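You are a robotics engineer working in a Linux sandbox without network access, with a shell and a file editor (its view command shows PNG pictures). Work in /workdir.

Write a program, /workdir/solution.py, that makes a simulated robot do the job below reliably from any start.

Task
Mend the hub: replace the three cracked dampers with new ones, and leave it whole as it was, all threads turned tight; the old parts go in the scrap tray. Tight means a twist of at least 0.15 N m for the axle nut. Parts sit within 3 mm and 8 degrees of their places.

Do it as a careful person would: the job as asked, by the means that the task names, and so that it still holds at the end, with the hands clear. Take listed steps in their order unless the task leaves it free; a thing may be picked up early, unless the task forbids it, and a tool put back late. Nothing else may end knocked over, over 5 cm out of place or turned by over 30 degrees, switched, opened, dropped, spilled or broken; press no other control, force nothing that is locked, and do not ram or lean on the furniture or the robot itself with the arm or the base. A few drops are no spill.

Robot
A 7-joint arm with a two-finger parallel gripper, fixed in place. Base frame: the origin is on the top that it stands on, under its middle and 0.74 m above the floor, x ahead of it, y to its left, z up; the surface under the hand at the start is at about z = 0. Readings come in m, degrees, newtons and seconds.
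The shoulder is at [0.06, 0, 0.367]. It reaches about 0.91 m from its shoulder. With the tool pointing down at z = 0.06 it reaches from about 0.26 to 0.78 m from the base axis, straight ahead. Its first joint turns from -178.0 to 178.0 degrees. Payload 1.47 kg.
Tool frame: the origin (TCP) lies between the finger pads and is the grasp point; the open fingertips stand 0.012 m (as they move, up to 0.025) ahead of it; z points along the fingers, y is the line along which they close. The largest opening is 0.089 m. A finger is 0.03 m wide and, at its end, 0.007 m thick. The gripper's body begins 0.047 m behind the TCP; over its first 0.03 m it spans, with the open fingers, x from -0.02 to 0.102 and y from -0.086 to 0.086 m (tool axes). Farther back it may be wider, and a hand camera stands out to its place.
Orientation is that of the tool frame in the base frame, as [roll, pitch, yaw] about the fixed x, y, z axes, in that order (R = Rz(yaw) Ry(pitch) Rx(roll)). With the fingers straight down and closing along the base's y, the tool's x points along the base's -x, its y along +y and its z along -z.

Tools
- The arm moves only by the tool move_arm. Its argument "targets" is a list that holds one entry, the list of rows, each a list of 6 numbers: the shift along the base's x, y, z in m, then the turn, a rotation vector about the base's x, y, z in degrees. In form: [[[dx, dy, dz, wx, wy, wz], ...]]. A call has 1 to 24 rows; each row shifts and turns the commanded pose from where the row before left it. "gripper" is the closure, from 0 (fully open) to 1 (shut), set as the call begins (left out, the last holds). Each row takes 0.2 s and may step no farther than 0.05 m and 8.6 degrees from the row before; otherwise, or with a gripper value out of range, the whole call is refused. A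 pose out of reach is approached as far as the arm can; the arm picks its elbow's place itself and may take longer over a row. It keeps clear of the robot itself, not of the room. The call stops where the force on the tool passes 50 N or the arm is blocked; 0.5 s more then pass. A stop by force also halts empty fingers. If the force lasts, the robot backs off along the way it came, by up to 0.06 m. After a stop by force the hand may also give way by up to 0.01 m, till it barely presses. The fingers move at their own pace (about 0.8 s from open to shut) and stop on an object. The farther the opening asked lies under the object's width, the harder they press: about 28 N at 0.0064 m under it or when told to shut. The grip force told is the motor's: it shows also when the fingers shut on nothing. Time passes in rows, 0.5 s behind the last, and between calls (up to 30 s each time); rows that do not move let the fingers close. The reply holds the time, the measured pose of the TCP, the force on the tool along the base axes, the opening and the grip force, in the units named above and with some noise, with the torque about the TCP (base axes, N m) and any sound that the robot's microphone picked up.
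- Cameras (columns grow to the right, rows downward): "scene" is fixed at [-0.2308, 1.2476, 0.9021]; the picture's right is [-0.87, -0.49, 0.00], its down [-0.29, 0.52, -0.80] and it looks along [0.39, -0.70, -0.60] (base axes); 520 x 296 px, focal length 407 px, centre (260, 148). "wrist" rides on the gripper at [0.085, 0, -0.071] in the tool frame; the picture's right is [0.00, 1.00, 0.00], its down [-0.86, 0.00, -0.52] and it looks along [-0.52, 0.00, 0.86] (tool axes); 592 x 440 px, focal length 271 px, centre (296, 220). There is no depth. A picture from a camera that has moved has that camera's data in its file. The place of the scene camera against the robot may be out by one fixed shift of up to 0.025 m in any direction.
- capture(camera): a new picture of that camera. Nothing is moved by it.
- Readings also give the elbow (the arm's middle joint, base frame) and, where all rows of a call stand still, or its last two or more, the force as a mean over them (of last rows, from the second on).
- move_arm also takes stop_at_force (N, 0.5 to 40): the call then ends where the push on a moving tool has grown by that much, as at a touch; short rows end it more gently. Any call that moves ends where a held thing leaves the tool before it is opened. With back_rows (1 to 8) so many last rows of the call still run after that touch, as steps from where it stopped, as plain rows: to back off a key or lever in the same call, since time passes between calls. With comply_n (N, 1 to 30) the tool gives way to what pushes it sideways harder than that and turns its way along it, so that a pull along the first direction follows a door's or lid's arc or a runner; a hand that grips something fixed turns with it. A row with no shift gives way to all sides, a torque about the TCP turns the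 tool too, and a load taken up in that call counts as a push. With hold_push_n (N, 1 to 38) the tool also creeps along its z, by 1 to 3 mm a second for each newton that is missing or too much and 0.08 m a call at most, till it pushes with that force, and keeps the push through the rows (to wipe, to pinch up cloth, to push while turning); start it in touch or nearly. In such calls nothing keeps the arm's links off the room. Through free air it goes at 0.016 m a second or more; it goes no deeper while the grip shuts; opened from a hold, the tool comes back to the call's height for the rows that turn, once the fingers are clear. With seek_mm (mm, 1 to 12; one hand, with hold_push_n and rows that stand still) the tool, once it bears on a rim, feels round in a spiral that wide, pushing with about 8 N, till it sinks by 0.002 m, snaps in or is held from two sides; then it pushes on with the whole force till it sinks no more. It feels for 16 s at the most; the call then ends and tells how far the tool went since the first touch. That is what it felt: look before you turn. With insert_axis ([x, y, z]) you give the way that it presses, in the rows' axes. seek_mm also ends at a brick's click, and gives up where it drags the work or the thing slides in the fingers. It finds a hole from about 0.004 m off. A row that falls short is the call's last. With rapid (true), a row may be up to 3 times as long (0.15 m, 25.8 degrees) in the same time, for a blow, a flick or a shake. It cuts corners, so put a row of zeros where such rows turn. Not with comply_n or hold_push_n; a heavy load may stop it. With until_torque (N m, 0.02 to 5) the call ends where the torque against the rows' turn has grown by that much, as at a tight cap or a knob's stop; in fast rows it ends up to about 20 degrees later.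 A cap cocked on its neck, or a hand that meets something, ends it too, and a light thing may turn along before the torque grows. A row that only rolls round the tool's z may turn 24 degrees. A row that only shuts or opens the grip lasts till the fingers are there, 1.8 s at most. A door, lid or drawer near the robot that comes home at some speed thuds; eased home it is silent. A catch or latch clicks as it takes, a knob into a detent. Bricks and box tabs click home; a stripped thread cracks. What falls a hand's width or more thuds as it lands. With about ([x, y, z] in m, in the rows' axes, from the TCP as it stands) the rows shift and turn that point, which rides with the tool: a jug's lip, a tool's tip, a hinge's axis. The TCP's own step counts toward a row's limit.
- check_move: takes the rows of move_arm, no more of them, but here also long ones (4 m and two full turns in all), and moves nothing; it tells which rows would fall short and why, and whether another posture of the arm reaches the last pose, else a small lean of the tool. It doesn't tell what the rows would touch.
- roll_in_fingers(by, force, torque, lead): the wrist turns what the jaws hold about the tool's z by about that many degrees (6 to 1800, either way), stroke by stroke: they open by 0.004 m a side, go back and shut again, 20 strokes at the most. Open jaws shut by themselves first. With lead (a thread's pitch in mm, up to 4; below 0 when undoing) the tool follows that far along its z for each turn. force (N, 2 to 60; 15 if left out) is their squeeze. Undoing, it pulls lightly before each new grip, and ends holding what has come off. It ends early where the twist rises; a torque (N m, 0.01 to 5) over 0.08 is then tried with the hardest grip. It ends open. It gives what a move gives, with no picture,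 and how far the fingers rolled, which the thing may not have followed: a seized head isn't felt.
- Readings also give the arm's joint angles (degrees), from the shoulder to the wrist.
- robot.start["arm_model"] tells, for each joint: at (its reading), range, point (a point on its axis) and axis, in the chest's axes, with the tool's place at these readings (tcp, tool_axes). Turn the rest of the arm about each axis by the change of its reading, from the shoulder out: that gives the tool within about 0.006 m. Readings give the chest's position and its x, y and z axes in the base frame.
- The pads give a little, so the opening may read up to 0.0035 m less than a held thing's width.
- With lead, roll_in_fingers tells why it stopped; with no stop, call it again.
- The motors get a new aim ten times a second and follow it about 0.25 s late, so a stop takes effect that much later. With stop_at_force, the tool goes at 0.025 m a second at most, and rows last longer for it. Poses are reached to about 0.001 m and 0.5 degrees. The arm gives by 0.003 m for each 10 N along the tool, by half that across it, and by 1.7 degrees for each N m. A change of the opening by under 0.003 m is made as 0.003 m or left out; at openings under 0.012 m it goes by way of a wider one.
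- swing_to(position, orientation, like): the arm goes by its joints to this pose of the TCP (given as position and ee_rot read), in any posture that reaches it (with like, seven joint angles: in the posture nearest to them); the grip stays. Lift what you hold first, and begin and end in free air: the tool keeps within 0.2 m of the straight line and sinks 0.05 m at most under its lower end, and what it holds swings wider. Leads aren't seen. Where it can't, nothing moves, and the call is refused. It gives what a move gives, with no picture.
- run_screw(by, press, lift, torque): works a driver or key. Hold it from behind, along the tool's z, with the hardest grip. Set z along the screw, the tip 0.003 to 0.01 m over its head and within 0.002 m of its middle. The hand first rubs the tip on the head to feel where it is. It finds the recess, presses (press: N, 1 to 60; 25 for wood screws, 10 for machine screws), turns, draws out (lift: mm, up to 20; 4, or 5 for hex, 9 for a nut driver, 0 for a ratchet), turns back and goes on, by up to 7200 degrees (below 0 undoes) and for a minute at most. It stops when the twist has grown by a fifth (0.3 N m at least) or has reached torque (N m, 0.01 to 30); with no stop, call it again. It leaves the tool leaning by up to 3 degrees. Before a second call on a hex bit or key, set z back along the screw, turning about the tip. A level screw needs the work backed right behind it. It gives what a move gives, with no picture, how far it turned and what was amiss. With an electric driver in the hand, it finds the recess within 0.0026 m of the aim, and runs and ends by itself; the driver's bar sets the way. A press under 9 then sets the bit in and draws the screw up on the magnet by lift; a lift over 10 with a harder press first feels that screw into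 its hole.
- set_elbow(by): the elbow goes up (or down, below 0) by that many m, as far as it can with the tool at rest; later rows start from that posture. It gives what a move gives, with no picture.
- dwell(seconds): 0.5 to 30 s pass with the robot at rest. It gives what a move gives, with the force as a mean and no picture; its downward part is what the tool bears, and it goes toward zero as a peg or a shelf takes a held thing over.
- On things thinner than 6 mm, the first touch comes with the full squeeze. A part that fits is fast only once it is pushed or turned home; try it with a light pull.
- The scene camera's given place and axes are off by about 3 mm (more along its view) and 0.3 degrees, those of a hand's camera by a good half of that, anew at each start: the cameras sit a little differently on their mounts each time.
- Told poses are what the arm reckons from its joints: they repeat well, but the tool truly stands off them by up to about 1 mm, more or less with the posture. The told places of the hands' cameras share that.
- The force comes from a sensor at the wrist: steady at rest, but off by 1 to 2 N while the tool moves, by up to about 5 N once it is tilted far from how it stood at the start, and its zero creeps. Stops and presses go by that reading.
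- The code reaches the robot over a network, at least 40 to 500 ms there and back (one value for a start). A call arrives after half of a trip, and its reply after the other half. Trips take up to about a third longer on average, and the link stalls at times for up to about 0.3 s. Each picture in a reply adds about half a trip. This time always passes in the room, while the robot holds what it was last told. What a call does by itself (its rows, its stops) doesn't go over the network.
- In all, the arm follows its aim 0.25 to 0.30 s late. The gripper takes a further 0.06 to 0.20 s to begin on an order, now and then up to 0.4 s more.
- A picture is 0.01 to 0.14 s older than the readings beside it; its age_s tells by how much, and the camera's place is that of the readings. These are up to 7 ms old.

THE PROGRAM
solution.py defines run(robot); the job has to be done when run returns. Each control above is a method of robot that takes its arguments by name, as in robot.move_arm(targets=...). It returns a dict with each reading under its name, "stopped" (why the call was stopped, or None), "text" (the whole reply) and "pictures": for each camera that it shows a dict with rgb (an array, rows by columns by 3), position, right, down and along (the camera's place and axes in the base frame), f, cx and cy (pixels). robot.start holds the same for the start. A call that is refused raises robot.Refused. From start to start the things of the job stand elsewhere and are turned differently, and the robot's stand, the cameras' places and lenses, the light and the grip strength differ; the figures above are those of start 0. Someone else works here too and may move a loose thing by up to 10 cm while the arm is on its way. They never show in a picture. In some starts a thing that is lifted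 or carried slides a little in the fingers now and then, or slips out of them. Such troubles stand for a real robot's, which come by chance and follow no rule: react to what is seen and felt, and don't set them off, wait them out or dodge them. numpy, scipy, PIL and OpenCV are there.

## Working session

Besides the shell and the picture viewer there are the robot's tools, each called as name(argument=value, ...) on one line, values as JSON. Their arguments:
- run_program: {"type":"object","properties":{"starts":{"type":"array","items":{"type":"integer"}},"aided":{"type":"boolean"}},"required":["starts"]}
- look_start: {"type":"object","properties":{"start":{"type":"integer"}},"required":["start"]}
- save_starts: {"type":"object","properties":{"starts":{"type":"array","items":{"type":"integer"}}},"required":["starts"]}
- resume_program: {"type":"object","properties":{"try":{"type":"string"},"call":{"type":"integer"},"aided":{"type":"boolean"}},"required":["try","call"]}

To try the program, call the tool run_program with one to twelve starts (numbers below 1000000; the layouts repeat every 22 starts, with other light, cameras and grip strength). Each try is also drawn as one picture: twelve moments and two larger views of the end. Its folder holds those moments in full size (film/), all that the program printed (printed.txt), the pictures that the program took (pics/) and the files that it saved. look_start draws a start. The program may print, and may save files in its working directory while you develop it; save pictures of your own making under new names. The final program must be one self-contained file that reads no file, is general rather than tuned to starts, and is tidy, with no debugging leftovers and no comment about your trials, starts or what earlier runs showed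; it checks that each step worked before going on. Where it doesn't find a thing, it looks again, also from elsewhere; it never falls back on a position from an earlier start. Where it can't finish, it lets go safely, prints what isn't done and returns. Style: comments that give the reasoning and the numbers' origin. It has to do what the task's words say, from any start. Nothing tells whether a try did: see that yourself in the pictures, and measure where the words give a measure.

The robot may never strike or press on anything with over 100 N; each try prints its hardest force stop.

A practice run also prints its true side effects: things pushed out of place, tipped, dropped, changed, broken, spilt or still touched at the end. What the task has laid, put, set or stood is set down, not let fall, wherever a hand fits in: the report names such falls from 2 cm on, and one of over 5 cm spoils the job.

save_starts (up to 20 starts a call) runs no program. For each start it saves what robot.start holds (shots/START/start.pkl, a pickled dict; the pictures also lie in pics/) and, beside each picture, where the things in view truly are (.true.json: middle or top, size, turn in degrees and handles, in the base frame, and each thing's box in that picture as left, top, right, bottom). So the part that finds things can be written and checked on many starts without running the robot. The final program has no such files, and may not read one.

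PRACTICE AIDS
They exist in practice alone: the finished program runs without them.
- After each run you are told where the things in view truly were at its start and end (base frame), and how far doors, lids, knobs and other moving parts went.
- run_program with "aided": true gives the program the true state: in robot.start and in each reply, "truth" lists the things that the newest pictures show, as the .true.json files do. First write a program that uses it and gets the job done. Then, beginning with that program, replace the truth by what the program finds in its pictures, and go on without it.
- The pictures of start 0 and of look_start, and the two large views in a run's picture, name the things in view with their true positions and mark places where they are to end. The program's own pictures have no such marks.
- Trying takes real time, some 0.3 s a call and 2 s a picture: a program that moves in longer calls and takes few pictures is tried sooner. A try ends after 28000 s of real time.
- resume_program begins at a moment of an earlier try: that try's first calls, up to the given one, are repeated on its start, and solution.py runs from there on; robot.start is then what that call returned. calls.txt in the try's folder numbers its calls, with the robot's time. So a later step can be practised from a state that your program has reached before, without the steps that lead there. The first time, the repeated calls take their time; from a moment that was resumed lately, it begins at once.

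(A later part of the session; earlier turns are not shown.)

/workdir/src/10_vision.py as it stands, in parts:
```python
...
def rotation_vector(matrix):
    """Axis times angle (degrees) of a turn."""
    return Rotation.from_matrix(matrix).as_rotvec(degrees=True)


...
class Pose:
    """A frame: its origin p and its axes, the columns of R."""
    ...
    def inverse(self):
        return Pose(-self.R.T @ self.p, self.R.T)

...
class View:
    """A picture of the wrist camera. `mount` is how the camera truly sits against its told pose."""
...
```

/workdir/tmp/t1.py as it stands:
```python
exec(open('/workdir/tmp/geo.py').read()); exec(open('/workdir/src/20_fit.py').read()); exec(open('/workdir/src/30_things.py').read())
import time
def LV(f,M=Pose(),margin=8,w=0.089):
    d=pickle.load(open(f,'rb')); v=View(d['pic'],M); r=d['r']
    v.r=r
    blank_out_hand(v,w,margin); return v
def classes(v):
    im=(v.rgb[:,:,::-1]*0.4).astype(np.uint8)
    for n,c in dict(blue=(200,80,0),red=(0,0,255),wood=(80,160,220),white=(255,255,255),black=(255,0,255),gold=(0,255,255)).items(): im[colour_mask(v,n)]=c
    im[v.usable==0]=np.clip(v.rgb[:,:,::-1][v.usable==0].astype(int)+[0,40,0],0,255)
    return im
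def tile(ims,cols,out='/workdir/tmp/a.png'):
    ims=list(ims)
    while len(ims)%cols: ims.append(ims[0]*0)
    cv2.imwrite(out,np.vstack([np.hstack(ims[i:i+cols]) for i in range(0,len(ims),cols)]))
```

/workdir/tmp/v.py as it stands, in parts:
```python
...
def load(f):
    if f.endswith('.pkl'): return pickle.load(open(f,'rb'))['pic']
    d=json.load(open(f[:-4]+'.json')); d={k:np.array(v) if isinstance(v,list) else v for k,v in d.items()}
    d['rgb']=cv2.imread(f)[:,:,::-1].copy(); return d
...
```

```bash
cd /workdir && cat tmp/geo.py tmp/t3.py tmp/geo5.py main0.py; cat runs/008_start0/calls.txt | head -40; cat shots/0/*wrist*.true.json 2>/dev/null | head -c 4000; ls shots/0 pics | head -20
```

```text
import sys; sys.path.insert(0,'/workdir/tmp')
exec(open('/workdir/src/10_vision.py').read())
from v import load
from scipy.optimize import least_squares
import pickle
def draw(view,items,scale=3,crop=None):
    im=cv2.resize(view.rgb[:,:,::-1],None,fx=scale,fy=scale,interpolation=cv2.INTER_CUBIC)
    al=[]
    for shape,pose in items:
        idx,o=shape.edges_seen(pose.inverse()@view.camera.p)
        px=(view.project(pose@shape.points[idx])+0.5)*scale-0.5; al.append(px)
        for p,k in zip(px,o): cv2.circle(im,tuple(np.round(p*16).astype(int).tolist()),14,(0,255,0) if k else (255,0,255),-1,cv2.LINE_AA,4)
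    if crop:
        c=np.vstack(al).mean(0).astype(int); h=crop//2
        im=cv2.copyMakeBorder(im,h,h,h,h,0); c=np.clip(c,0,np.array(im.shape[1::-1])-crop); im=im[c[1]:c[1]+crop,c[0]:c[0]+crop]
    return im
def geofit(views,build,x0,pose_of,reaches=(6,4,3,2,2,1.5,1.5),cam=True):
    """free geometry parameters x (mm/deg) plus the camera's mount"""
    x=np.r_[x0,np.zeros(6)]; n=len(x0)
    def setcam(x):
        m=Pose().nudged(np.r_[x[n:n+3]/1000,np.radians(x[n+3:])]) if cam is True else cam
        for v in views: v.camera=v.told@m
    for reach in reaches:
        setcam(x); obs=[]
        sh=build(x); 
        for i,v in enumerate(views):
            pose=pose_of(x,i)
            pts,nr,off,w,o=v.find_edges(sh,pose,reach)
            ids=np.array([np.argmin(((sh.points-p)**2).sum(1)) for p in pts])
            obs.append((ids,nr,(v.project(pose@pts)*nr).sum(1)+off,w))
        N=len(sh.points)
        def res(x):
            setcam(x); P=build(x,True); r=[]
            for i,(v,(ids,nr,t,w)) in enumerate(zip(views,obs)):
                r.append(((v.project(pose_of(x,i)@P[ids])*nr).sum(1)-t)*w)
            return np.r_[np.concatenate(r),x[n:n+3]/2*0.3,x[n+3:]/0.2*0.3,(x[:n]-x0)*0.02]
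        s=least_squares(lambda d:res(x+d),x*0,loss="cauchy",f_scale=reach/4,max_nfev=8,diff_step=None,jac=lambda d:np.stack([(res(x+d+1e-3*e)-res(x+d))/1e-3 for e in np.eye(len(x))],1)); x=x+s.x
    r=res(x); print('rms',np.sqrt(np.mean(r**2)).round(3),'med',np.median(abs(r)).round(3),len(r)); setcam(x)
    return x
def pts_only(prisms,sp): return np.array([r[0] for p in prisms for r in Shape._edge_rows(*p,sp)])
exec(open('/workdir/tmp/t1.py').read())
MS=[0.002,0.002,0.003,0.2,0.2,0.2]
ims=[]
rng=np.random.default_rng(0)
for s in (2,8,10,14):
    T=pickle.load(open(f'/workdir/runs/013_start{s}/truth.pk','rb')); g=lambda n:[t for t in T.values() if t['name']==n]
    hub=g('rear hub')[0]['centre']
    print([[((p.p-hub)[:2]*1000).round().tolist()+[round(float(p.yaw))] for p in find_bolt_circle(LV(f'/workdir/runs/013_start{s}/{n}.pkl'),SPROCKET_SEAT)][:1] for n in 's0 s1 s2 s3 h0 h1 h4'.split()])
    vs=[LV(f'/workdir/runs/013_start{s}/h{i}.pkl') for i in (0,4,5)]
    p=find_bolt_circle(vs[0],SPROCKET_SEAT)[0].shifted([0,0,-SPROCKET_SEAT])
    p,q,M=fit(CLOSED_HUB,p,vs,[.005,.005,0,0,0,3],(8,6,4,3,2,1.5),MS); print(q,M.p)
    for i,t in enumerate(g('new damper')):
        views=[LV(f'/workdir/runs/013_start{s}/d{i}{j}.pkl',M,3) for j in (0,1)]
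        for vv in (views,views[1:]):
            t0=time.time()
            p,sc=recognise(NEW_DAMPER,t['centre']+rng.normal(0,0.005,3),0.005,vv)
            print(s,i,(((p@NEW_DAMPER.middle)-t['centre'])*1000).round(1),'yaw',round(p.yaw,1),t['yaw'],'tilt',round(p.tilt,1),t['tilt'],'score',round(sc,2),'t',round(time.time()-t0,1))
            if len(vv)==2: ims+=[draw(v,[(NEW_DAMPER.shape,p)],3,220) for v in vv]
M=Pose(*pickle.load(open('/workdir/tmp/mount0.pk','rb')))
for kind,ns,w in ((NUT,('012_start0/sp_above','012_start0/nut_above'),0.04),(SPACER,('010_start0/n0_up','012_start0/sp_above'),0.04),(NUT,('008_start0/in_a',),0.089),(SPACER,('008_start0/in_a',),0.089),(NUT,('008_start0/in_c',),0.089),(SPACER,('008_start0/in_c',),0.089)):
    vv=[LV(f'/workdir/runs/{n}.pkl',M,3,w) for n in ns]
    t=[t for t in vv[-1].r['truth'] if kind.name in t['name']][0]
    print([(p[:2].round(3).tolist(),round(float(k),2)) for p,k in blobs(vv[-1],kind.colour,0.012,(8e-5,1.2e-3)) if k>0.4])
    p,sc=recognise(kind,t['centre']+rng.normal(0,0.005,3),0.0,vv)
    print(kind.name,(((p@kind.middle)-t['centre'])*1000).round(1),'yaw',round(p.yaw,1),t['yaw'],'tilt',round(p.tilt,1),t['tilt'],'score',round(sc,2))
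    ims+=[draw(v,[(kind.shape,p)],4,220) for v in vv]
tile(ims,8)
exec(open('/workdir/tmp/geo.py').read()); exec(open('/workdir/src/20_fit.py').read())
M=Pose(*pickle.load(open('/workdir/tmp/mount0.pk','rb')))
def V(names,cut=440):
    out=[]
    for n in names:
        v=View(load(f'/workdir/runs/{n}.pkl'),M); v.usable[cut:]=0; out.append(v)
    return out
def truth(n,name): return [t for t in pickle.load(open(f'/workdir/runs/{n}.pkl','rb'))['r']['truth'] if t['name']==name]
ims=[]
def go(views,pr,x0,z,reaches=(5,3,2,2,1.5)):
    build=lambda x,only=False:(pts_only if only else Shape)(pr(x[3:]/1000,x0[3:]/1000),1)
    pose_of=lambda x,i:Pose.upright([x[0]/1000,x[1]/1000,z],x[2])
    x=geofit(views,build,x0,pose_of,reaches,cam=M); print(x0[:3],x[:-6].round(2).tolist())
    ims.extend(draw(v,[(build(x),pose_of(x,0))],4 if len(x0)<10 else 2,440) for v in views[:2])
def sub(o,n=4):
    o=np.array(o); return np.vstack([a+(b-a)*k/n for a,b in zip(o,np.roll(o,-1,0)) for k in range(n)])
t=truth('012_start0/nut_at','axle nut')[0]
go(V(['012_start0/nut_at','012_start0/nut_above','012_start0/sp_at','012_start0/sp_above','010_start0/n0_grip','010_start0/n0_above']),
   lambda g,_:[(ring(g[0],24),0,g[1],'tb'),(sub(ring(g[2],6)),0.002,g[3],'t'),(ring(g[4],24)[::-1],0,g[3],'t')],np.array([t['centre'][0]*1e3,t['centre'][1]*1e3,t['yaw'],12.5,2,11,13,6.3]),0)
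t=truth('012_start0/sp_at','spacer collar')[0]
go(V(['012_start0/sp_at','012_start0/sp_above','010_start0/n0_above','010_start0/n0_up']),
   lambda g,_:[(ring(g[0],24),0,g[1],'t'),(ring(g[2],24)[::-1],0,g[1],'t')],np.array([t['centre'][0]*1e3,t['centre'][1]*1e3,t['yaw'],11,15.5,7.3]),0)
def pocket(g,a):
    half=[(g[0],-g[1]),(g[2],-g[3]),(g[4],-g[5]),(g[6],0)]
    o=np.array(half+[(x,-y) for x,y in half[-2::-1]]); return sub(o@turn(UP,a)[:2,:2].T)[::-1]
vs=V(['009_start0/in_d','009_start0/in_c','010_start0/in_c'])
go(vs,lambda g,_:[(ring(g[7],64),0.04,g[9],'t'),(ring(g[8],32),0.06,g[9]+1e-4,'t'),(ring(0.006,24),0.06,0.131,'')]+[(pocket(g,a),g[10],g[9],'tb') for a in (0,120,240)],np.array([362.7,385.4,23.6,22.4,13.1,44.8,28,50.5,15,52,57,15.5,60,46]),0)
def dam(g):
    half=[(g[0],-g[1]),(g[2],-g[3]),(g[4],-g[5]),(g[6],-g[7]),(g[8],-g[7])]
    return sub(np.array(half+[(x,-y) for x,y in half[::-1]])-[0.0367,0])
for t in truth('004_start0/d_b','new damper'):
    vs=[v for v in V([f'004_start0/d_{k}' for k in 'abcd'],260) if (abs(v.project(np.array(t['centre']))-[296,130])<[260,115]).all()]
    print(len(vs))
    if len(vs)>1: go(vs,lambda g,_:[(dam(g),0,g[9],'tb')],np.array([t['centre'][0]*1e3,t['centre'][1]*1e3,t['yaw'],22.8,12.5,44,26.8,49.7,15,50.5,5,28,24]),0.009)
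while len(ims)%4: ims.append(ims[0]*0)
cv2.imwrite('/workdir/tmp/a.png',np.vstack([np.hstack(ims[i:i+4]) for i in range(0,len(ims),4)]))
def snap2(a,name):
    r=a.r.capture(camera='wrist'); pic=r['pictures']['wrist']
    pickle.dump({'pic':pic,'r':{k:v for k,v in r.items() if k not in('pictures',)}},open(name+'.pkl','wb'))
    for t in r['truth']:
        if 'centre' in t: a.T[(t['name'],tuple(t['centre']))]=t
    return r
def tilt(head,out,az): return Rot.from_rotvec(-out*U(az+90),degrees=True).as_matrix()@down(head)
def run(robot):
    a=Arm(robot); a.T={}; Arm.show=lambda s,t,r: print(t,r['t'],r['position'],r['joint angles'],r['stopped'],[l for l in r['text'].split('\n') if 'reach' in l])
    S=np.array([0.06,0,0])
    hubt=[t for t in robot.start['truth'] if t['name']=='rear hub'][0]
    hub=np.array(hubt['centre'])*[1,1,0]
    az=np.degrees(np.arctan2(hub[1],hub[0]-0.06))
    a.go(a.p*[1,1,0]+[0,0,0.45])
    swing(a,S+U(az)*0.40+[0,0,0.5],tilt(az,20,az)); snap2(a,'s0')
    for i,(d,r,t) in enumerate([(-35,0.42,35),(0,0.52,42),(35,0.42,35)]):
        a.go(S+U(az+d)*r+[0,0,0.5],tilt(az+d,t,az+d)); snap2(a,'s%d'%(i+1))
    a.go(hub+[0,0,0.3],down(az)); snap2(a,'h0')
    a.show('elbow',robot.set_elbow(by=0.3))
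    a.go(hub+[0,0,0.19],down(az-120)); snap2(a,'h1')
    turn(a,120,0,'turn'); snap2(a,'h2')
    turn(a,120,0,'turn'); snap2(a,'h3')
    a.go(hub+[0,0,0.145]); snap2(a,'h4')
    turn(a,-180,0,'turn'); snap2(a,'h5')
    a.go(hub+[0,0,0.25],down(az))
    ds=[t for t in a.T.values() if t['name']=='new damper']
    for i,t in enumerate(ds):
        c=np.array(t['centre']); azd=np.degrees(np.arctan2(c[1],c[0]-0.06))
        for j,(o,dist) in enumerate([(55,0.26),(28,0.24)]):
            R=tilt(azd,o,azd); v=R@np.array([-0.33,0,0.94])
            a.go(c-v*dist-R@CAMP,R); snap2(a,'d%d%d'%(i,j))
    pickle.dump(a.T,open('truth.pk','wb'))
1 5.9 s swing_to
2 8.6 s move_arm
3 10.0 s move_arm
4 11.3 s move_arm
5 13.5 s move_arm
6 16.1 s move_arm
7 17.4 s move_arm
8 20.1 s move_arm
9 21.5 s move_arm
10 24.2 s move_arm
11 25.4 s move_arm
12 28.1 s move_arm
13 29.6 s move_arm
14 32.6 s move_arm
15 34.0 s move_arm
16 36.7 s move_arm
17 38.1 s move_arm
18 40.9 s move_arm
19 42.0 s move_arm
20 44.8 s move_arm
21 46.1 s move_arm
22 48.9 s move_arm
23 50.0 s move_arm
24 52.8 s move_arm
25 54.1 s move_arm
26 56.9 s move_arm
27 58.3 s move_arm
28 61.1 s move_arm
29 62.5 s move_arm
30 65.2 s move_arm
31 66.4 s move_arm
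32 69.1 s move_arm
33 70.7 s move_arm
34 73.4 s move_arm
35 74.8 s move_arm
36 77.5 s move_arm
37 78.9 s move_arm
38 81.7 s move_arm
39 82.6 s move_arm
40 82.8 s capture
pics:

shots/0:
pics
start.pkl
```

```bash
cd /workdir && python3 - <<'E'
import pickle,numpy as np
s=pickle.load(open('shots/0/start.pkl','rb'))
for k,v in s.items():
    if k=='pictures': print(k,{c:{kk:(vv if kk!='rgb' else vv.shape) for kk,vv in p.items()} for c,p in v.items()})
    else: print(k,v)
E
```

```text
stopped None
text t: 0.0
position: [0.4598, 0.0482, 0.3571]
ee_rot: [180.0, -0.1, 179.9]
force: [0.0, 0.0, 0.0]
moment: [0.0, 0.0, 0.0]
grip_width: 0.0888
finger_force: 0.1
joint angles: [89.9, -44.8, -64.1, 123.5, -39.7, 82.3, -139.2]
elbow: [0.107, -0.1901, 0.5911]
chest position: [0.0001, -0.0001, 0.3669]
chest axes: [[1.0, 0.0004, 0.0], [-0.0004, 1.0, 0.0], [0.0, 0.0, 1.0]]
t 0.0
position [0.4598, 0.0482, 0.3571]
ee_rot [180.0, -0.1, 179.9]
force [0.0, 0.0, 0.0]
moment [0.0, 0.0, 0.0]
grip_width 0.0888
finger_force 0.1
joint angles [89.9, -44.8, -64.1, 123.5, -39.7, 82.3, -139.2]
elbow [0.107, -0.1901, 0.5911]
chest position [0.0001, -0.0001, 0.3669]
chest axes [[1.0, 0.0004, 0.0], [-0.0004, 1.0, 0.0], [0.0, 0.0, 1.0]]
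pictures {'scene': {'position': array([-0.2308,  1.2476,  0.9021]), 'right': array([-0.8744, -0.4852,  0.    ]), 'down': array([-0.2893,  0.5214, -0.8028]), 'along': array([ 0.3895, -0.702 , -0.5962]), 'f': 406.6, 'cx': 260.0, 'cy': 148.0, 'age_s': 0.045, 'rgb': (296, 520, 3)}, 'wrist': {'position': array([0.3751, 0.0482, 0.4281]), 'right': array([ 2.e-03,  1.e+00, -9.e-04]), 'down': array([ 0.8571, -0.0012,  0.5152]), 'along': array([ 0.5152, -0.0018, -0.8571]), 'f': 271.2, 'cx': 296.0, 'cy': 220.0, 'age_s': 0.038, 'rgb': (440, 592, 3)}}
arm_model {'at': [89.87, -44.78, -64.07, 123.5, -39.72, 82.32, -139.23], 'range': [[-175.0, 175.0], [-116.0, 118.0], [-175.0, 175.0], [-3.0, 181.0], [-175.0, 175.0], [-95.0, 178.0], [-175.0, 175.0]], 'point': [[0.06, 0.0, 0.0], [0.06, 0.0, 0.0], [0.0595, -0.2064, 0.208], [0.1068, -0.1902, 0.2242], [0.4026, -0.0013, 0.237], [0.4026, -0.0013, 0.237], [0.4601, 0.0481, 0.1399]], 'axis': [[0.0, 0.0, 1.0], [-1.0, 0.0022, 0.0], [-0.0016, -0.7044, 0.7098], [-0.4358, 0.6393, 0.6335], [0.7514, 0.6459, -0.1349], [-0.6518, 0.7584, 0.0004], [-0.0012, -0.0006, -1.0]], 'slides': [False, False, False, False, False, False, False], 'tcp': [0.4599, 0.0481, -0.0099], 'tool_axes': [[-1.0, 0.0016, 0.0012], [0.0016, 1.0, -0.0006], [-0.0012, -0.0006, -1.0]]}
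```

```bash
cd /workdir && ls shots/0/pics runs/012_start0 runs/012_start0/pics | head -80; python3 -c "
import json,glob
for f in glob.glob('shots/0/pics/*scene*.true.json'):
    d=json.load(open(f))
    for t in (d if isinstance(d,list) else d.get('things',d)): print(t)
"; tail -c 2500 runs/012_start0/printed.txt
```

```text
runs/012_start0:
calls.txt
film
film.png
nut_above.pkl
nut_above.png
nut_at.pkl
nut_at.png
nut_m0.pkl
nut_m0.png
nut_m1.pkl
nut_m1.png
nut_m2.pkl
nut_m2.png
nut_m3.pkl
nut_m3.png
nut_on.pkl
nut_on.png
nut_over.pkl
nut_over.png
nut_t0.pkl
nut_t0.png
nut_t1.pkl
nut_t1.png
nut_t2.pkl
nut_t2.png
nut_t3.pkl
nut_t3.png
nut_t4.pkl
nut_t4.png
nut_t5.pkl
nut_t5.png
nut_t6.pkl
nut_t6.png
nut_t7.pkl
nut_t7.png
nut_t8.pkl
nut_t8.png
nut_t9.pkl
nut_t9.png
pics
printed.txt
solution.py
sp_above.pkl
sp_above.png
sp_at.pkl
sp_at.png
sp_in.pkl
sp_in.png
sp_over.pkl
sp_over.png

runs/012_start0/pics:
315_wrist.json
315_wrist.png
321_wrist.json
321_wrist.png
323_wrist.json
323_wrist.png
329_wrist.json
329_wrist.png
331_wrist.json
331_wrist.png
336_wrist.json
336_wrist.png
338_wrist.json
338_wrist.png
343_wrist.json
343_wrist.png
346_wrist.json
346_wrist.png
349_wrist.json
349_wrist.png
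354_wrist.json
354_wrist.png
359_wrist.json
359_wrist.png
365_wrist.json
365_wrist.png
370_wrist.json
{'name': 'rear hub', 'centre': [0.362, 0.386, 0.066], 'size': [0.13, 0.13, 0.131], 'yaw': -66.0, 'tilt': 0, 'foot_top_z': [0.0, 0.131], 'box': [210, 145, 254, 190]}
{'name': 'rear sprocket', 'centre': [0.362, 0.386, 0.077], 'size': [0.149, 0.147, 0.042], 'yaw': 24.0, 'tilt': 0, 'foot_top_z': [0.056, 0.098], 'box': [208, 144, 255, 174]}
{'name': 'new damper', 'centre': [0.288, 0.71, 0.021], 'size': [0.028, 0.054, 0.024], 'yaw': 57.0, 'tilt': 0, 'foot_top_z': [0.009, 0.033], 'box': [186, 239, 199, 258]}
{'name': 'new damper', 'centre': [0.337, 0.62, 0.021], 'size': [0.028, 0.054, 0.024], 'yaw': 149.0, 'tilt': 0, 'foot_top_z': [0.009, 0.033], 'box': [190, 213, 207, 227]}
{'name': 'new damper', 'centre': [0.244, 0.52, 0.021], 'size': [0.028, 0.054, 0.024], 'yaw': 171.0, 'tilt': 0, 'foot_top_z': [0.009, 0.033], 'box': [236, 202, 250, 218]}
{'name': 'axle nut', 'centre': [0.362, 0.386, 0.12], 'size': [0.025, 0.025, 0.013], 'yaw': -66.0, 'tilt': 0, 'foot_top_z': [0.114, 0.127], 'box': [227, 144, 235, 152]}
{'name': 'hub scrap', 'top': [0.289, 0.18, 0.004], 'size': [0.194, 0.154], 'yaw': -94.0}
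{'name': 'scrap tray', 'centre': [0.289, 0.18, 0.018], 'size': [0.2, 0.16, 0.035], 'yaw': -94.0, 'tilt': 0, 'foot_top_z': [0.0, 0.035], 'box': [248, 125, 311, 172]}
0.0192 | finger_force: 28.1 | joint angles: [50.9, 20.8, 1.0, 123.8, -0.6, 35.5, -38.0] | stopped in row 10: the torque grew by the amount asked; the commanded pose is now the measured one
    T axle nut [0.362, 0.386, 0.12] yaw 150.0 tilt 0 [0.114, 0.127]
>> dwell | t: 541.2 | position: [0.3626, 0.3858, 0.1414] | ee_rot: [180.0, 0.1, 90.9] | force: [1.0, -0.8, -0.9] | mean force: [0.95, -0.83, 0.26] | moment: [0.03, -0.04, -0.08] | grip_width: 0.0192 | finger_force: 27.4 | joint angles: [50.8, 20.8, 1.1, 123.8, -0.7, 35.5, -38.5]
>> more | t: 542.6 | position: [0.3626, 0.386, 0.1414] | ee_rot: [180.0, 0.1, 89.2] | force: [0.4, 0.2, 0.2] | mean force: [0.99, 0.07, -0.09] | moment: [0.03, 0.1, 0.16] | grip_width: 0.0192 | finger_force: 27.9 | joint angles: [51.1, 20.8, 0.8, 123.8, -0.6, 35.5, -36.8]
[180.0, 0.1, 89.2]
    T axle nut [0.362, 0.386, 0.12] yaw 150.0 tilt 0 [0.114, 0.127]
>> more | t: 544.2 | position: [0.3626, 0.386, 0.1414] | ee_rot: [180.0, 0.1, 87.5] | force: [0.5, 0.2, 0.7] | mean force: [0.76, 0.18, 0.34] | moment: [-0.07, -0.04, 0.25] | grip_width: 0.0192 | finger_force: 27.8 | joint angles: [51.4, 20.8, 0.6, 123.8, -0.4, 35.5, -35.3]
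[180.0, 0.1, 87.5]
    T axle nut [0.362, 0.386, 0.12] yaw 149.0 tilt 0 [0.114, 0.127]
>> more | t: 545.9 | position: [0.3626, 0.386, 0.1414] | ee_rot: [180.0, 0.0, 85.3] | force: [0.6, -0.3, 0.5] | mean force: [1.06, -0.1, 0.03] | moment: [0.07, 0.17, 0.27] | grip_width: 0.0192 | finger_force: 28.2 | joint angles: [51.7, 20.8, 0.3, 123.8, -0.2, 35.5, -33.2]
[180.0, 0.0, 85.3]
    T axle nut [0.362, 0.386, 0.12] yaw 147.0 tilt 0 [0.114, 0.127]
>> more | t: 547.5 | position: [0.3626, 0.3861, 0.1414] | ee_rot: [-180.0, 0.0, 83.5] | force: [1.1, 0.2, 0.0] | mean force: [1.22, -0.03, -0.02] | moment: [0.05, 0.17, 0.36] | grip_width: 0.0192 | finger_force: 28.0 | joint angles: [51.9, 20.8, 0.0, 123.8, 0.0, 35.5, -31.6]
[-180.0, 0.0, 83.5]
    T axle nut [0.362, 0.386, 0.12] yaw 146.0 tilt 0 [0.114, 0.127]
>> grip | t: 549.2 | position: [0.3626, 0.3861, 0.1413] | ee_rot: [180.0, 0.0, 82.8] | force: [0.6, 0.5, -0.3] | mean force: [0.71, 0.27, -0.08] | moment: [-0.07, 0.08, -0.01] | grip_width: 0.0404 | finger_force: 0.0 | joint angles: [52.0, 20.8, -0.1, 123.8, 0.1, 35.5, -31.0]
>>  | t: 550.4 | position: [0.3612, 0.3857, 0.1995] | ee_rot: [180.0, 0.0, 82.8] | force: [0.6, -0.2, -0.6] | moment: [0.04, 0.07, -0.01] | grip_width: 0.0404 | finger_force: 0.0 | joint angles: [51.6, 13.7, 0.4, 122.4, -0.1, 43.9, -30.7]
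```

View /workdir/tmp/g10.png

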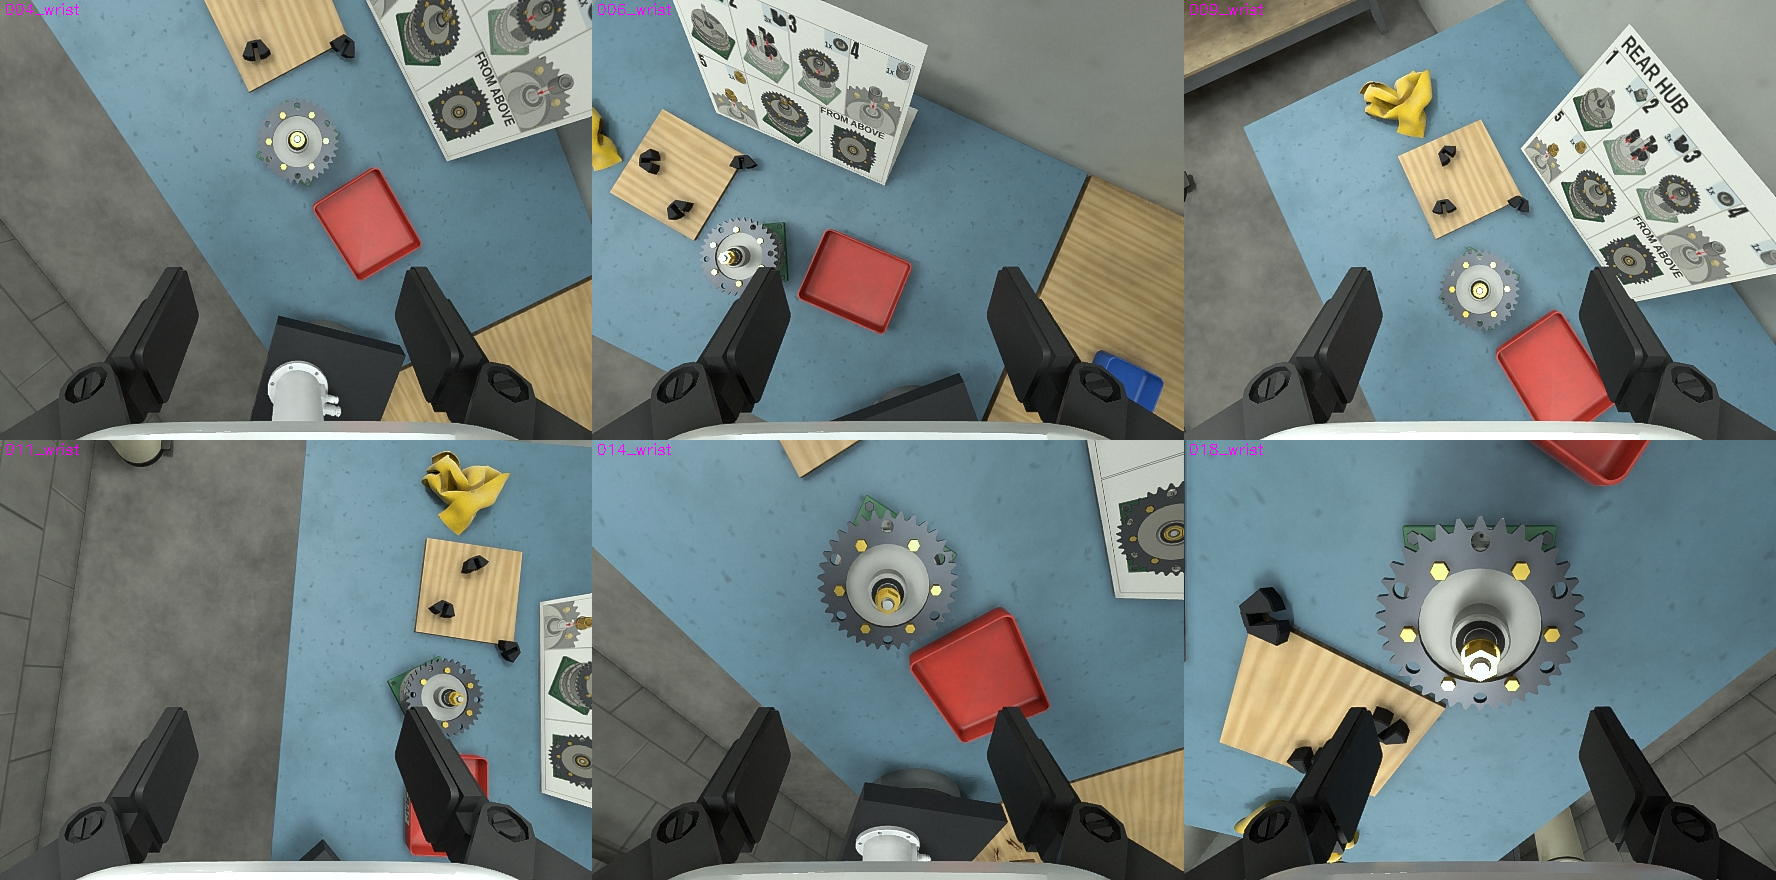

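```bash
cd /workdir && ls runs/009_start0 runs/010_start0 runs/011_start0 runs/008_start0| grep png | tr '\n' ' '; cat tmp/grid.py tmp/p.sh; cat tmp/v.py
```

```text
film.png in_a.png in_b.png in_c.png in_d.png nut_up.png pull8.png pull9.png put0.png put1.png put2.png sk_above.png sk_at.png sk_up.png sk_up_scene.png sp_above.png sp_at.png sp_up.png d0_above.png d0_grip.png d0_put.png d0_touch.png d0_up.png d1_above.png d1_grip.png d1_put.png d1_touch.png d1_up.png film.png in_c.png in_d.png film.png in_c.png n0_above.png n0_at.png n0_done.png n0_grip.png n0_in.png n0_over.png n0_up.png n1_above.png n1_at.png n1_done.png n1_grip.png n1_in.png n1_over.png n1_up.png n2_above.png n2_at.png n2_done.png n2_grip.png n2_in.png n2_over.png n2_up.png film.png n_above.png n_done.png n_grip.png n_high.png n_in.png n_over.png n_up.png sk_in.png sk_over.png sk_up.png import sys, cv2, numpy as np
out=sys.argv[1]; cols=int(sys.argv[2]); sc=float(sys.argv[3]); crop=None
files=sys.argv[4:]
if files[0].startswith('crop='):
    crop=[int(x) for x in files[0][5:].split(',')]; files=files[1:]
ims=[]
for f in files:
    im=cv2.imread(f)
    if crop: im=im[crop[1]:crop[3],crop[0]:crop[2]]
    im=cv2.resize(im,None,fx=sc,fy=sc,interpolation=cv2.INTER_CUBIC if sc>1 else cv2.INTER_AREA)
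    cv2.putText(im,f.split('/')[-1][:-4],(4,14),0,0.5,(255,0,255),1)
    ims.append(im)
h=max(i.shape[0] for i in ims); w=max(i.shape[1] for i in ims)
ims=[cv2.copyMakeBorder(i,0,h-i.shape[0],0,w-i.shape[1],0) for i in ims]
while len(ims)%cols: ims.append(np.zeros_like(ims[0]))
cv2.imwrite(out,np.vstack([np.hstack(ims[i:i+cols]) for i in range(0,len(ims),cols)]))
#!/bin/bash
# compact view of a run's printed.txt
R=${1:-$(ls -d /workdir/runs/*/ | tail -1)}
grep -v '^>>  |' $R/printed.txt | sed 's/| ee_rot[^|]*//; s/position/p/; s/| joint angles[^|]*//; s/grip_width/w/; s/finger_force/ff/; s/mean force/mf/; s/the force on the tool changed by as much.*/TOUCH/' | cut -c1-220
import numpy as np, cv2, pickle, json
def load(f):
    if f.endswith('.pkl'): return pickle.load(open(f,'rb'))['pic']
    d=json.load(open(f[:-4]+'.json')); d={k:np.array(v) if isinstance(v,list) else v for k,v in d.items()}
    d['rgb']=cv2.imread(f)[:,:,::-1].copy(); return d
def proj(c,P):
    d=np.asarray(P)-c['position']; z=d@c['along']
    return np.stack([c['cx']+c['f']*(d@c['right'])/z, c['cy']+c['f']*(d@c['down'])/z],-1)
def rect(c,ctr,yaw,half,res,grid=0.005):
    n=int(round(half/res)); g=np.arange(-n,n+1)*res
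    X,Y=np.meshgrid(g,-g); cs,sn=np.cos(np.radians(yaw)),np.sin(np.radians(yaw))
    P=np.stack([ctr[0]+cs*X-sn*Y,ctr[1]+sn*X+cs*Y,np.full_like(X,ctr[2])],-1)
    uv=proj(c,P).astype('f4')-0.5
    im=cv2.remap(c['rgb'],uv[...,0],uv[...,1],cv2.INTER_CUBIC)[:,:,::-1].copy()
    if grid:
        for k in range(-int(half/grid),int(half/grid)+1):
            for l in range(-int(half/grid),int(half/grid)+1):
                cv2.circle(im,(n+int(round(k*grid/res)),n+int(round(l*grid/res))),2 if k%2==0 and l%2==0 else 1,(0,255,0) if k and l else (0,0,255),-1)
    return im
def ray(c,u,v):
    d=np.array(c['along'])+np.array(c['right'])*(u-c['cx'])/c['f']+np.array(c['down'])*(v-c['cy'])/c['f']
    return np.array(c['position']),d/np.linalg.norm(d)
def tri(*obs):
    A=np.zeros((3,3));b=np.zeros(3)
    for c,u,v in obs:
        o,d=ray(c,u,v); M=np.eye(3)-np.outer(d,d); A+=M; b+=M@o
    return np.linalg.solve(A,b)
def onz(c,u,v,z):
    o,d=ray(c,u,v); return o+d*(z-o[2])/d[2]
```

```bash
cd /workdir && python3 tmp/grid.py tmp/a.png 3 1 runs/010_start0/n0_above.png runs/010_start0/n0_up.png runs/010_start0/n0_over.png runs/009_start0/d0_above.png runs/011_start0/sk_up.png runs/011_start0/sk_over.png runs/012_start0/sp_over.png runs/012_start0/nut_over.png runs/012_start0/nut_on.png
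```

```text
(no output)
```

View /workdir/tmp/a.png

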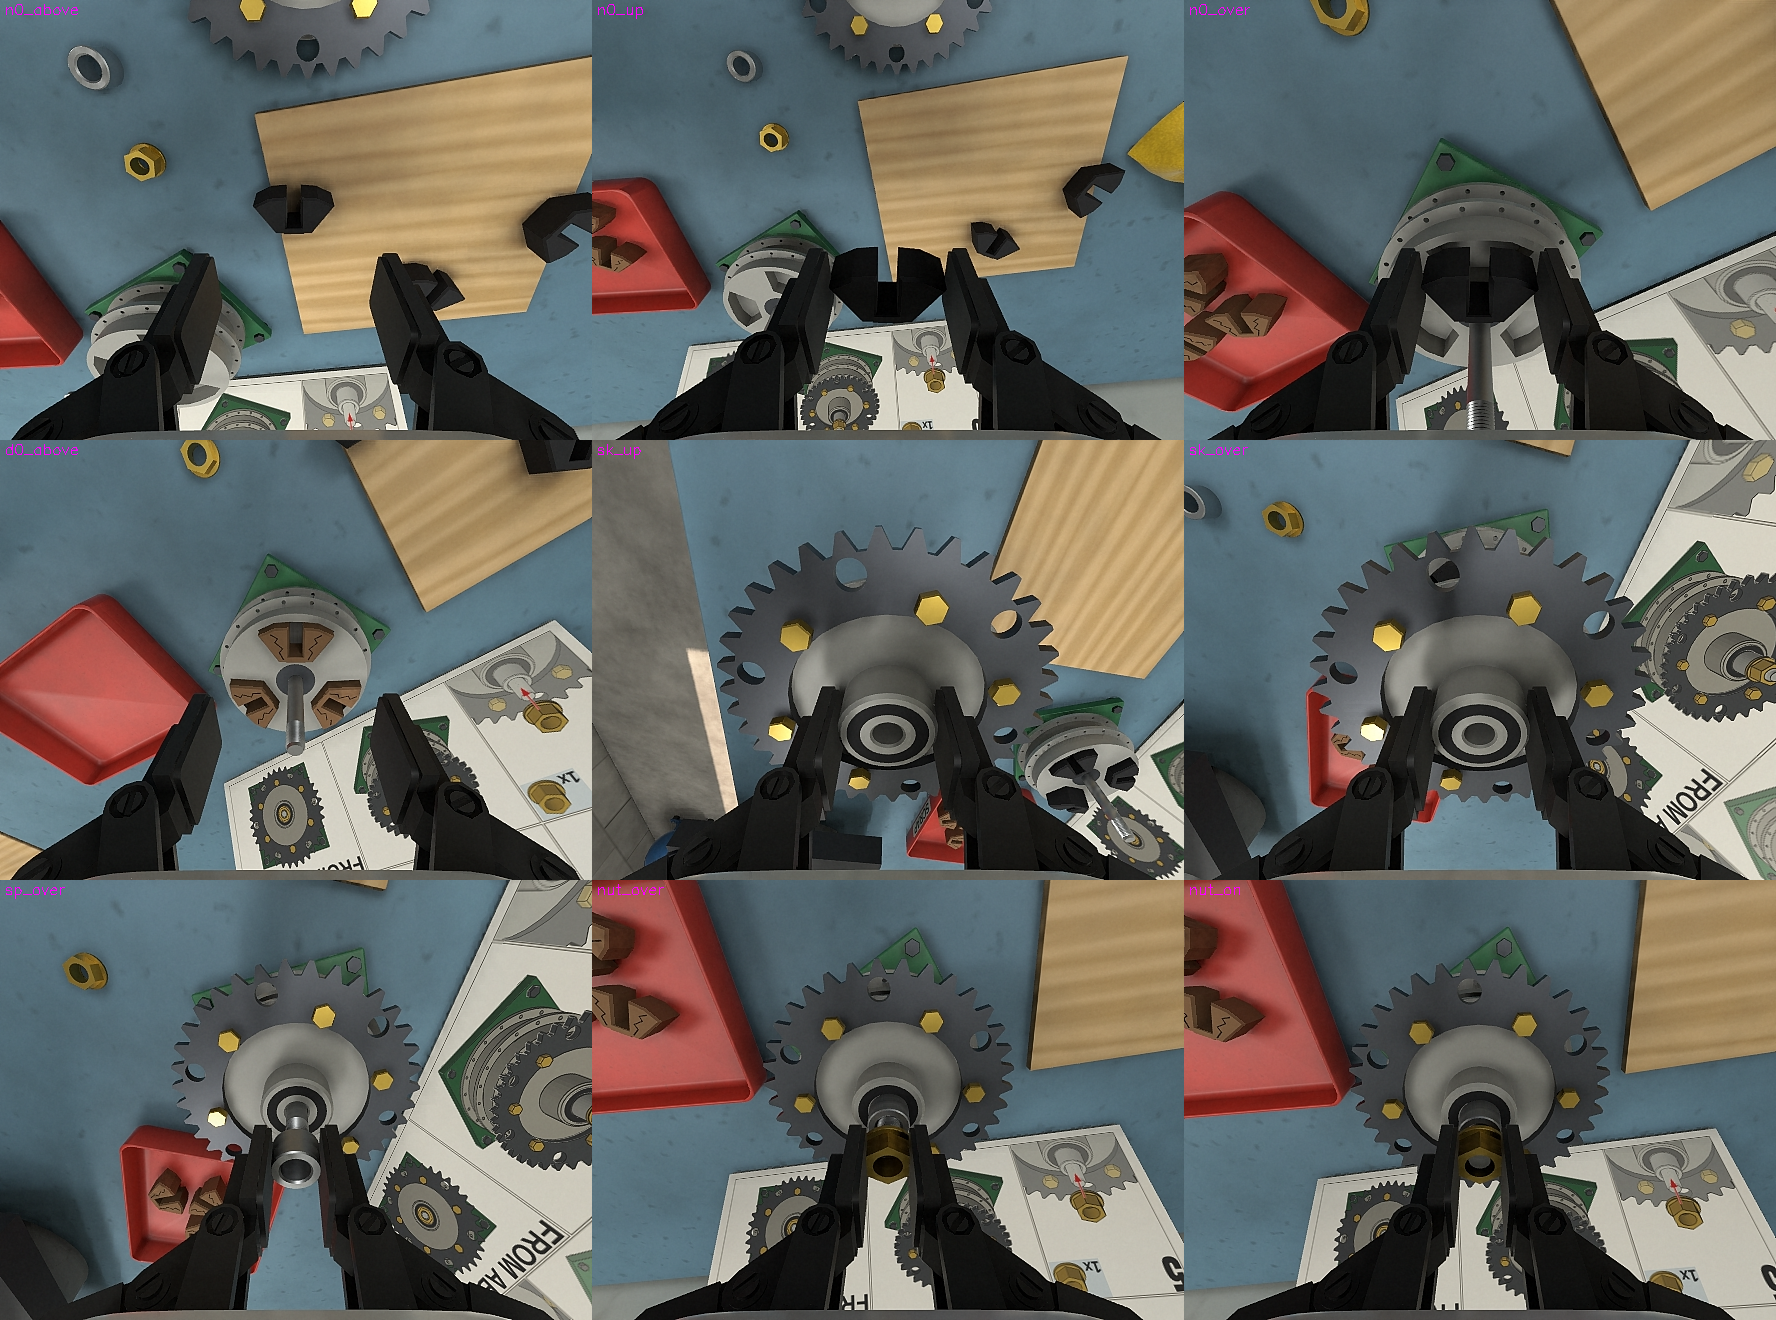

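```bash
cd /workdir && tail -32 runs/012_start0/solution.py; tail -12 runs/012_start0/calls.txt; python3 - <<'E'
exec(open('/workdir/tmp/geo.py').read())
import glob
for f in sorted(glob.glob('shots/*/start.pkl'))[:26]:
    s=pickle.load(open(f,'rb')); v=View(s['pictures']['wrist'])
    T=Pose(s['position'],Rotation.from_euler('xyz',s['ee_rot'],degrees=True).as_matrix())
    d=T.inverse()@v.tool
    print(f,(d.p*1000).round(1),rotation_vector(d.R).round(2),v.f,s['chest position'],s['arm_model']['point'][0], v.rgb.shape)
E
```

```text
    return r
def fine(a,p,R,n=3):
    for i in range(n):
        r=a.last
        d=np.array(p)-r['position']; w=Rot.from_matrix(R@Rof(r).T).as_rotvec(degrees=True)
        print('   err mm',(d*1000).round(1),w.round(2))
        if np.linalg.norm(d)<0.0002 and np.linalg.norm(w)<0.15: break
        a.last=a.r.move_arm(targets=[[[float(x) for x in np.r_[d,w]]]])
    a.p=np.array(p); a.R=R
def run(robot):
    a=Arm(robot)
    hub=np.array([0.362,0.386,0.0])
    a.grip(0.06,n=1); a.go(hub+[0,0,0.2],down(100)); a.grip(0.04,n=1)
    a.go([0.141,0.421,0.2]); a.go([0.141,0.421,0.1]); a.snap('sp_above'); a.go([0.141,0.421,0.028]); a.snap('sp_at'); a.grip(0,n=1); a.go([0.141,0.421,0.18]); a.go(hub+[0,0,0.18]); a.go(hub+[0,0,0.155]); tr(a.snap('sp_over'),'spacer')
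    a.go(hub+[0,0,0.12],step=0.002,stop_at_force=4,tag='sp insert'); tr(a.snap('sp_in'),'spacer')
    a.grip(0.036,n=1); a.go(hub+[0,0,0.18]); a.go([0.2,0.422,0.18]); a.go([0.2,0.422,0.1]); a.snap('nut_above'); a.go([0.2,0.422,0.0285]); a.snap('nut_at'); a.grip(0,n=1);  a.go([0.2,0.422,0.18]); a.go(hub+[0,0,0.18],down(170)); a.go(hub+[0,0,0.157]); tr(a.snap('nut_over'),'nut')
    a.go(hub+[0,0,0.14],step=0.001,stop_at_force=4,tag='nut on'); tr(a.snap('nut_on'),'nut')
    for i in range(12):
        if i==0:
            a.go(a.p+[0,0,-0.001],tag='press')
        else: a.grip(0,n=1)
        if i<8: r=turn(a,-240,-0.00083,'do',rapid=True)
        else:
            n=24; r=robot.move_arm(targets=[[[0,0,-0.00083/n,0,0,-8]]*n],until_torque=0.3); sync(a,r,'tight')
        tr(a.snap('nut_t%d'%i),'nut')
        if r['stopped']: break
        a.grip(0.032,n=1)
        turn(a,240 if i<8 else 180,0,'return')
    a.show('dwell',robot.dwell(seconds=1))
    for i in range(4):
        r=robot.move_arm(targets=[[[0,0,0,0,0,-2]]*1+[[0]*6]*2]); sync(a,r,'more'); print(r['ee_rot']); tr(a.snap('nut_m%d'%i),'nut')
    a.grip(0.04,n=1); a.go(hub+[0,0,0.2])
345 539.4 s capture
346 541.2 s dwell
347 542.6 s move_arm
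348 542.8 s capture
349 544.2 s move_arm
350 544.4 s capture
351 545.9 s move_arm
352 546.1 s capture
353 547.5 s move_arm
354 547.8 s capture
355 549.2 s move_arm
356 550.4 s move_arm
shots/0/start.pkl [-0.1 -0.2  0.2] [0.05 0.04 0.01] 271.2 [0.0001, -0.0001, 0.3669] [0.06, 0.0, 0.0] (440, 592, 3)
shots/1/start.pkl [ 0.2 -0.2  0.1] [ 0.    0.03 -0.05] 271.2 [-0.0001, -0.0001, 0.3672] [0.06, 0.0, 0.0] (440, 592, 3)
shots/10/start.pkl [0.2 0.  0.1] [0.01 0.   0.05] 271.2 [0.0001, 0.0001, 0.3671] [0.06, 0.0, 0.0] (440, 592, 3)
shots/11/start.pkl [-0.1 -0.3 -0.1] [-0.06 -0.    0.07] 271.2 [-0.0003, -0.0001, 0.367] [0.06, 0.0, 0.0] (440, 592, 3)
shots/12/start.pkl [ 0.2 -0.1  0.1] [ 0.08  0.07 -0.05] 271.2 [-0.0, 0.0002, 0.3668] [0.06, 0.0, 0.0] (440, 592, 3)
shots/13/start.pkl [-0.3  0.2 -0.2] [ 0.07 -0.02 -0.01] 271.2 [-0.0002, 0.0, 0.367] [0.06, 0.0, 0.0] (440, 592, 3)
shots/14/start.pkl [ 0.1  0.1 -0.2] [ 0.1  -0.06 -0.03] 271.2 [-0.0001, 0.0, 0.3672] [0.06, 0.0, 0.0] (440, 592, 3)
shots/15/start.pkl [ 0.3 -0.2 -0.1] [ 0.03 -0.   -0.01] 271.2 [-0.0001, -0.0002, 0.3669] [0.06, 0.0, 0.0] (440, 592, 3)
shots/16/start.pkl [ 0.2 -0.4 -0.1] [ 0.05  0.01 -0.03] 271.2 [-0.0001, -0.0002, 0.3669] [0.06, 0.0, 0.0] (440, 592, 3)
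shots/17/start.pkl [-0.5  0.1  0.1] [-0.07 -0.08  0.11] 271.2 [-0.0, -0.0002, 0.367] [0.06, 0.0, 0.0] (440, 592, 3)
shots/18/start.pkl [ 0.  -0.2 -0.2] [ 0.01 -0.05  0.07] 271.2 [-0.0, -0.0001, 0.3669] [0.06, 0.0, 0.0] (440, 592, 3)
shots/19/start.pkl [ 0.5 -0.2  0.1] [ 0.02 -0.01  0.02] 271.2 [-0.0001, -0.0001, 0.3669] [0.06, 0.0, 0.0] (440, 592, 3)
shots/2/start.pkl [ 0.1  0.3 -0. ] [ 0.02 -0.03 -0.08] 271.2 [-0.0001, -0.0001, 0.367] [0.06, 0.0, 0.0] (440, 592, 3)
shots/20/start.pkl [ 0.6 -0.1  0.1] [-0.06 -0.06 -0.01] 271.2 [-0.0, -0.0001, 0.3671] [0.06, 0.0, 0.0] (440, 592, 3)
shots/21/start.pkl [ 0.1 -0.2  0.1] [ 0.03 -0.03  0.03] 271.2 [-0.0001, 0.0, 0.3671] [0.06, 0.0, 0.0] (440, 592, 3)
shots/22/start.pkl [0.  0.2 0.1] [ 0.02 -0.06  0.03] 271.2 [0.0, -0.0, 0.367] [0.06, 0.0, 0.0] (440, 592, 3)
shots/23/start.pkl [ 0.5 -0.  -0.3] [-0.04 -0.03 -0.02] 271.2 [-0.0001, -0.0001, 0.367] [0.06, 0.0, 0.0] (440, 592, 3)
shots/3/start.pkl [ 0.  -0.3  0.1] [ 0.01  0.12 -0.06] 271.2 [0.0, 0.0001, 0.367] [0.06, 0.0, 0.0] (440, 592, 3)
shots/4/start.pkl [ 0.4  0.3 -0.1] [ 0.09  0.03 -0.03] 271.2 [-0.0, -0.0, 0.367] [0.06, 0.0, 0.0] (440, 592, 3)
shots/44/start.pkl [-0.2  0.1 -0.1] [ 0.02 -0.03  0.02] 271.2 [0.0001, 0.0001, 0.3669] [0.06, 0.0, 0.0] (440, 592, 3)
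shots/45/start.pkl [-0.1 -0.2  0.1] [ 0.04  0.11 -0.01] 271.2 [0.0001, 0.0, 0.367] [0.06, 0.0, 0.0] (440, 592, 3)
shots/5/start.pkl [ 0.5 -0.2  0.2] [ 0.06 -0.03 -0.04] 271.2 [0.0001, -0.0001, 0.367] [0.06, 0.0, 0.0] (440, 592, 3)
shots/6/start.pkl [-0.  -0.4  0.4] [ 0.05 -0.03  0.04] 271.2 [0.0001, -0.0, 0.367] [0.06, 0.0, 0.0] (440, 592, 3)
shots/7/start.pkl [-0.3  0.1  0.2] [ 0.06  0.01 -0.01] 271.2 [-0.0, -0.0001, 0.3671] [0.06, 0.0, 0.0] (440, 592, 3)
shots/8/start.pkl [ 0.   0.1 -0.1] [ 0.11  0.03 -0.02] 271.2 [-0.0, -0.0002, 0.3669] [0.06, 0.0, 0.0] (440, 592, 3)
shots/9/start.pkl [ 0.  -0.1  0.1] [ 0.    0.02 -0.05] 271.2 [-0.0001, -0.0002, 0.3672] [0.06, 0.0, 0.0] (440, 592, 3)
```

```bash
cd /workdir && cat > solution.py <<'E'
import numpy as np
def run(robot):
    for i in range(14):
        r=robot.move_arm(targets=[[[0,0,0,0,0,-3]]+[[0]*6]*2])
        c=robot.capture(camera='wrist')
        n=[t for t in c['truth'] if t['name']=='axle nut']
        print(i,r['ee_rot'],r['moment'],r['grip_width'],r['finger_force'],n and n[0]['yaw'],[l for l in r['text'].split('\n') if 'sound' in l or 'stop' in l])
E
```

```text
(no output)
```

resume_program(try="012_start0", call=354, aided=true)

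```text
start 0: the program ran to its end; ended at 571 s after 28 calls; force stops 0; side effects: hub nut is still touched; picture: runs/014_start0/film.png
truly, at the start (base frame, m): rear hub middle [0.362, 0.386, 0.066], turned -66.0 degrees; rear sprocket middle [0.362, 0.386, 0.077], turned 24.0 degrees; new damper middle [0.288, 0.71, 0.021], turned 57.0 degrees; new damper middle [0.337, 0.62, 0.021], turned 149.0 degrees; new damper middle [0.244, 0.52, 0.021], turned 171.0 degrees; axle nut middle [0.362, 0.386, 0.12], turned -66.0 degrees; hub scrap top [0.289, 0.18, 0.004], turned -94.0 degrees; scrap tray middle [0.289, 0.18, 0.018], turned -94.0 degrees
truly, at the end (base frame, m): rear hub middle [0.362, 0.386, 0.066], turned -66.0 degrees; rear sprocket middle [0.363, 0.386, 0.077], turned 24.0 degrees; spacer collar middle [0.362, 0.387, 0.106], turned -69.0 degrees; axle nut middle [0.362, 0.386, 0.12], turned 141.0 degrees; cracked damper middle [0.249, 0.201, 0.016], turned 23.0 degrees; cracked damper middle [0.294, 0.2, 0.016], turned 146.0 degrees; cracked damper middle [0.283, 0.14, 0.016], turned -1.0 degrees; hub scrap top [0.289, 0.18, 0.004], turned -94.0 degrees; leaflet middle [0.575, 0.39, 0.133], turned -90.0 degrees; scrap tray middle [0.289, 0.18, 0.018], turned -94.0 degrees; parts board middle [0.29, 0.615, 0.005], turned -90.0 degrees
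0 [180.0, 0.0, 80.5] [-0.09, -0.12, 0.35] 0.0196 28.2 144.0 []
1 [-180.0, 0.0, 77.5] [0.0, 0.19, 0.31] 0.02 27.7 143.0 []
2 [-180.0, 0.0, 74.2] [0.0, 0.22, 0.14] 0.0204 28.2 143.0 []
3 [-180.0, 0.0, 71.3] [0.01, 0.13, 0.2] 0.0208 27.6 143.0 []
4 [180.0, 0.0, 68.5] [-0.03, 0.11, 0.31] 0.0208 27.8 142.0 []
5 [179.9, -0.1, 65.4] [0.04, 0.16, 0.23] 0.0212 27.9 142.0 []
6 [180.0, -0.1, 62.5] [0.05, 0.16, 0.26] 0.0216 27.9 142.0 []
7 [-180.0, -0.1, 59.1] [-0.14, 0.0, 0.22] 0.0216 27.5 142.0 []
8 [-180.0, -0.2, 56.3] [0.05, 0.09, 0.04] 0.0216 28.1 141.0 []
9 [179.9, -0.2, 53.2] [-0.1, 0.02, 0.17] 0.022 28.0 141.0 []
10 [179.9, -0.2, 50.1] [-0.1, -0.01, 0.17] 0.022 28.0 141.0 []
11 [179.8, -0.3, 47.0] [-0.09, 0.05, 0.0] 0.022 27.7 141.0 []
12 [-180.0, 0.1, 44.0] [-0.06, -0.02, -0.04] 0.0216 27.8 141.0 []
13 [180.0, 0.0, 40.8] [0.09, 0.13, 0.0] 0.0216 28.3 141.0 []
```

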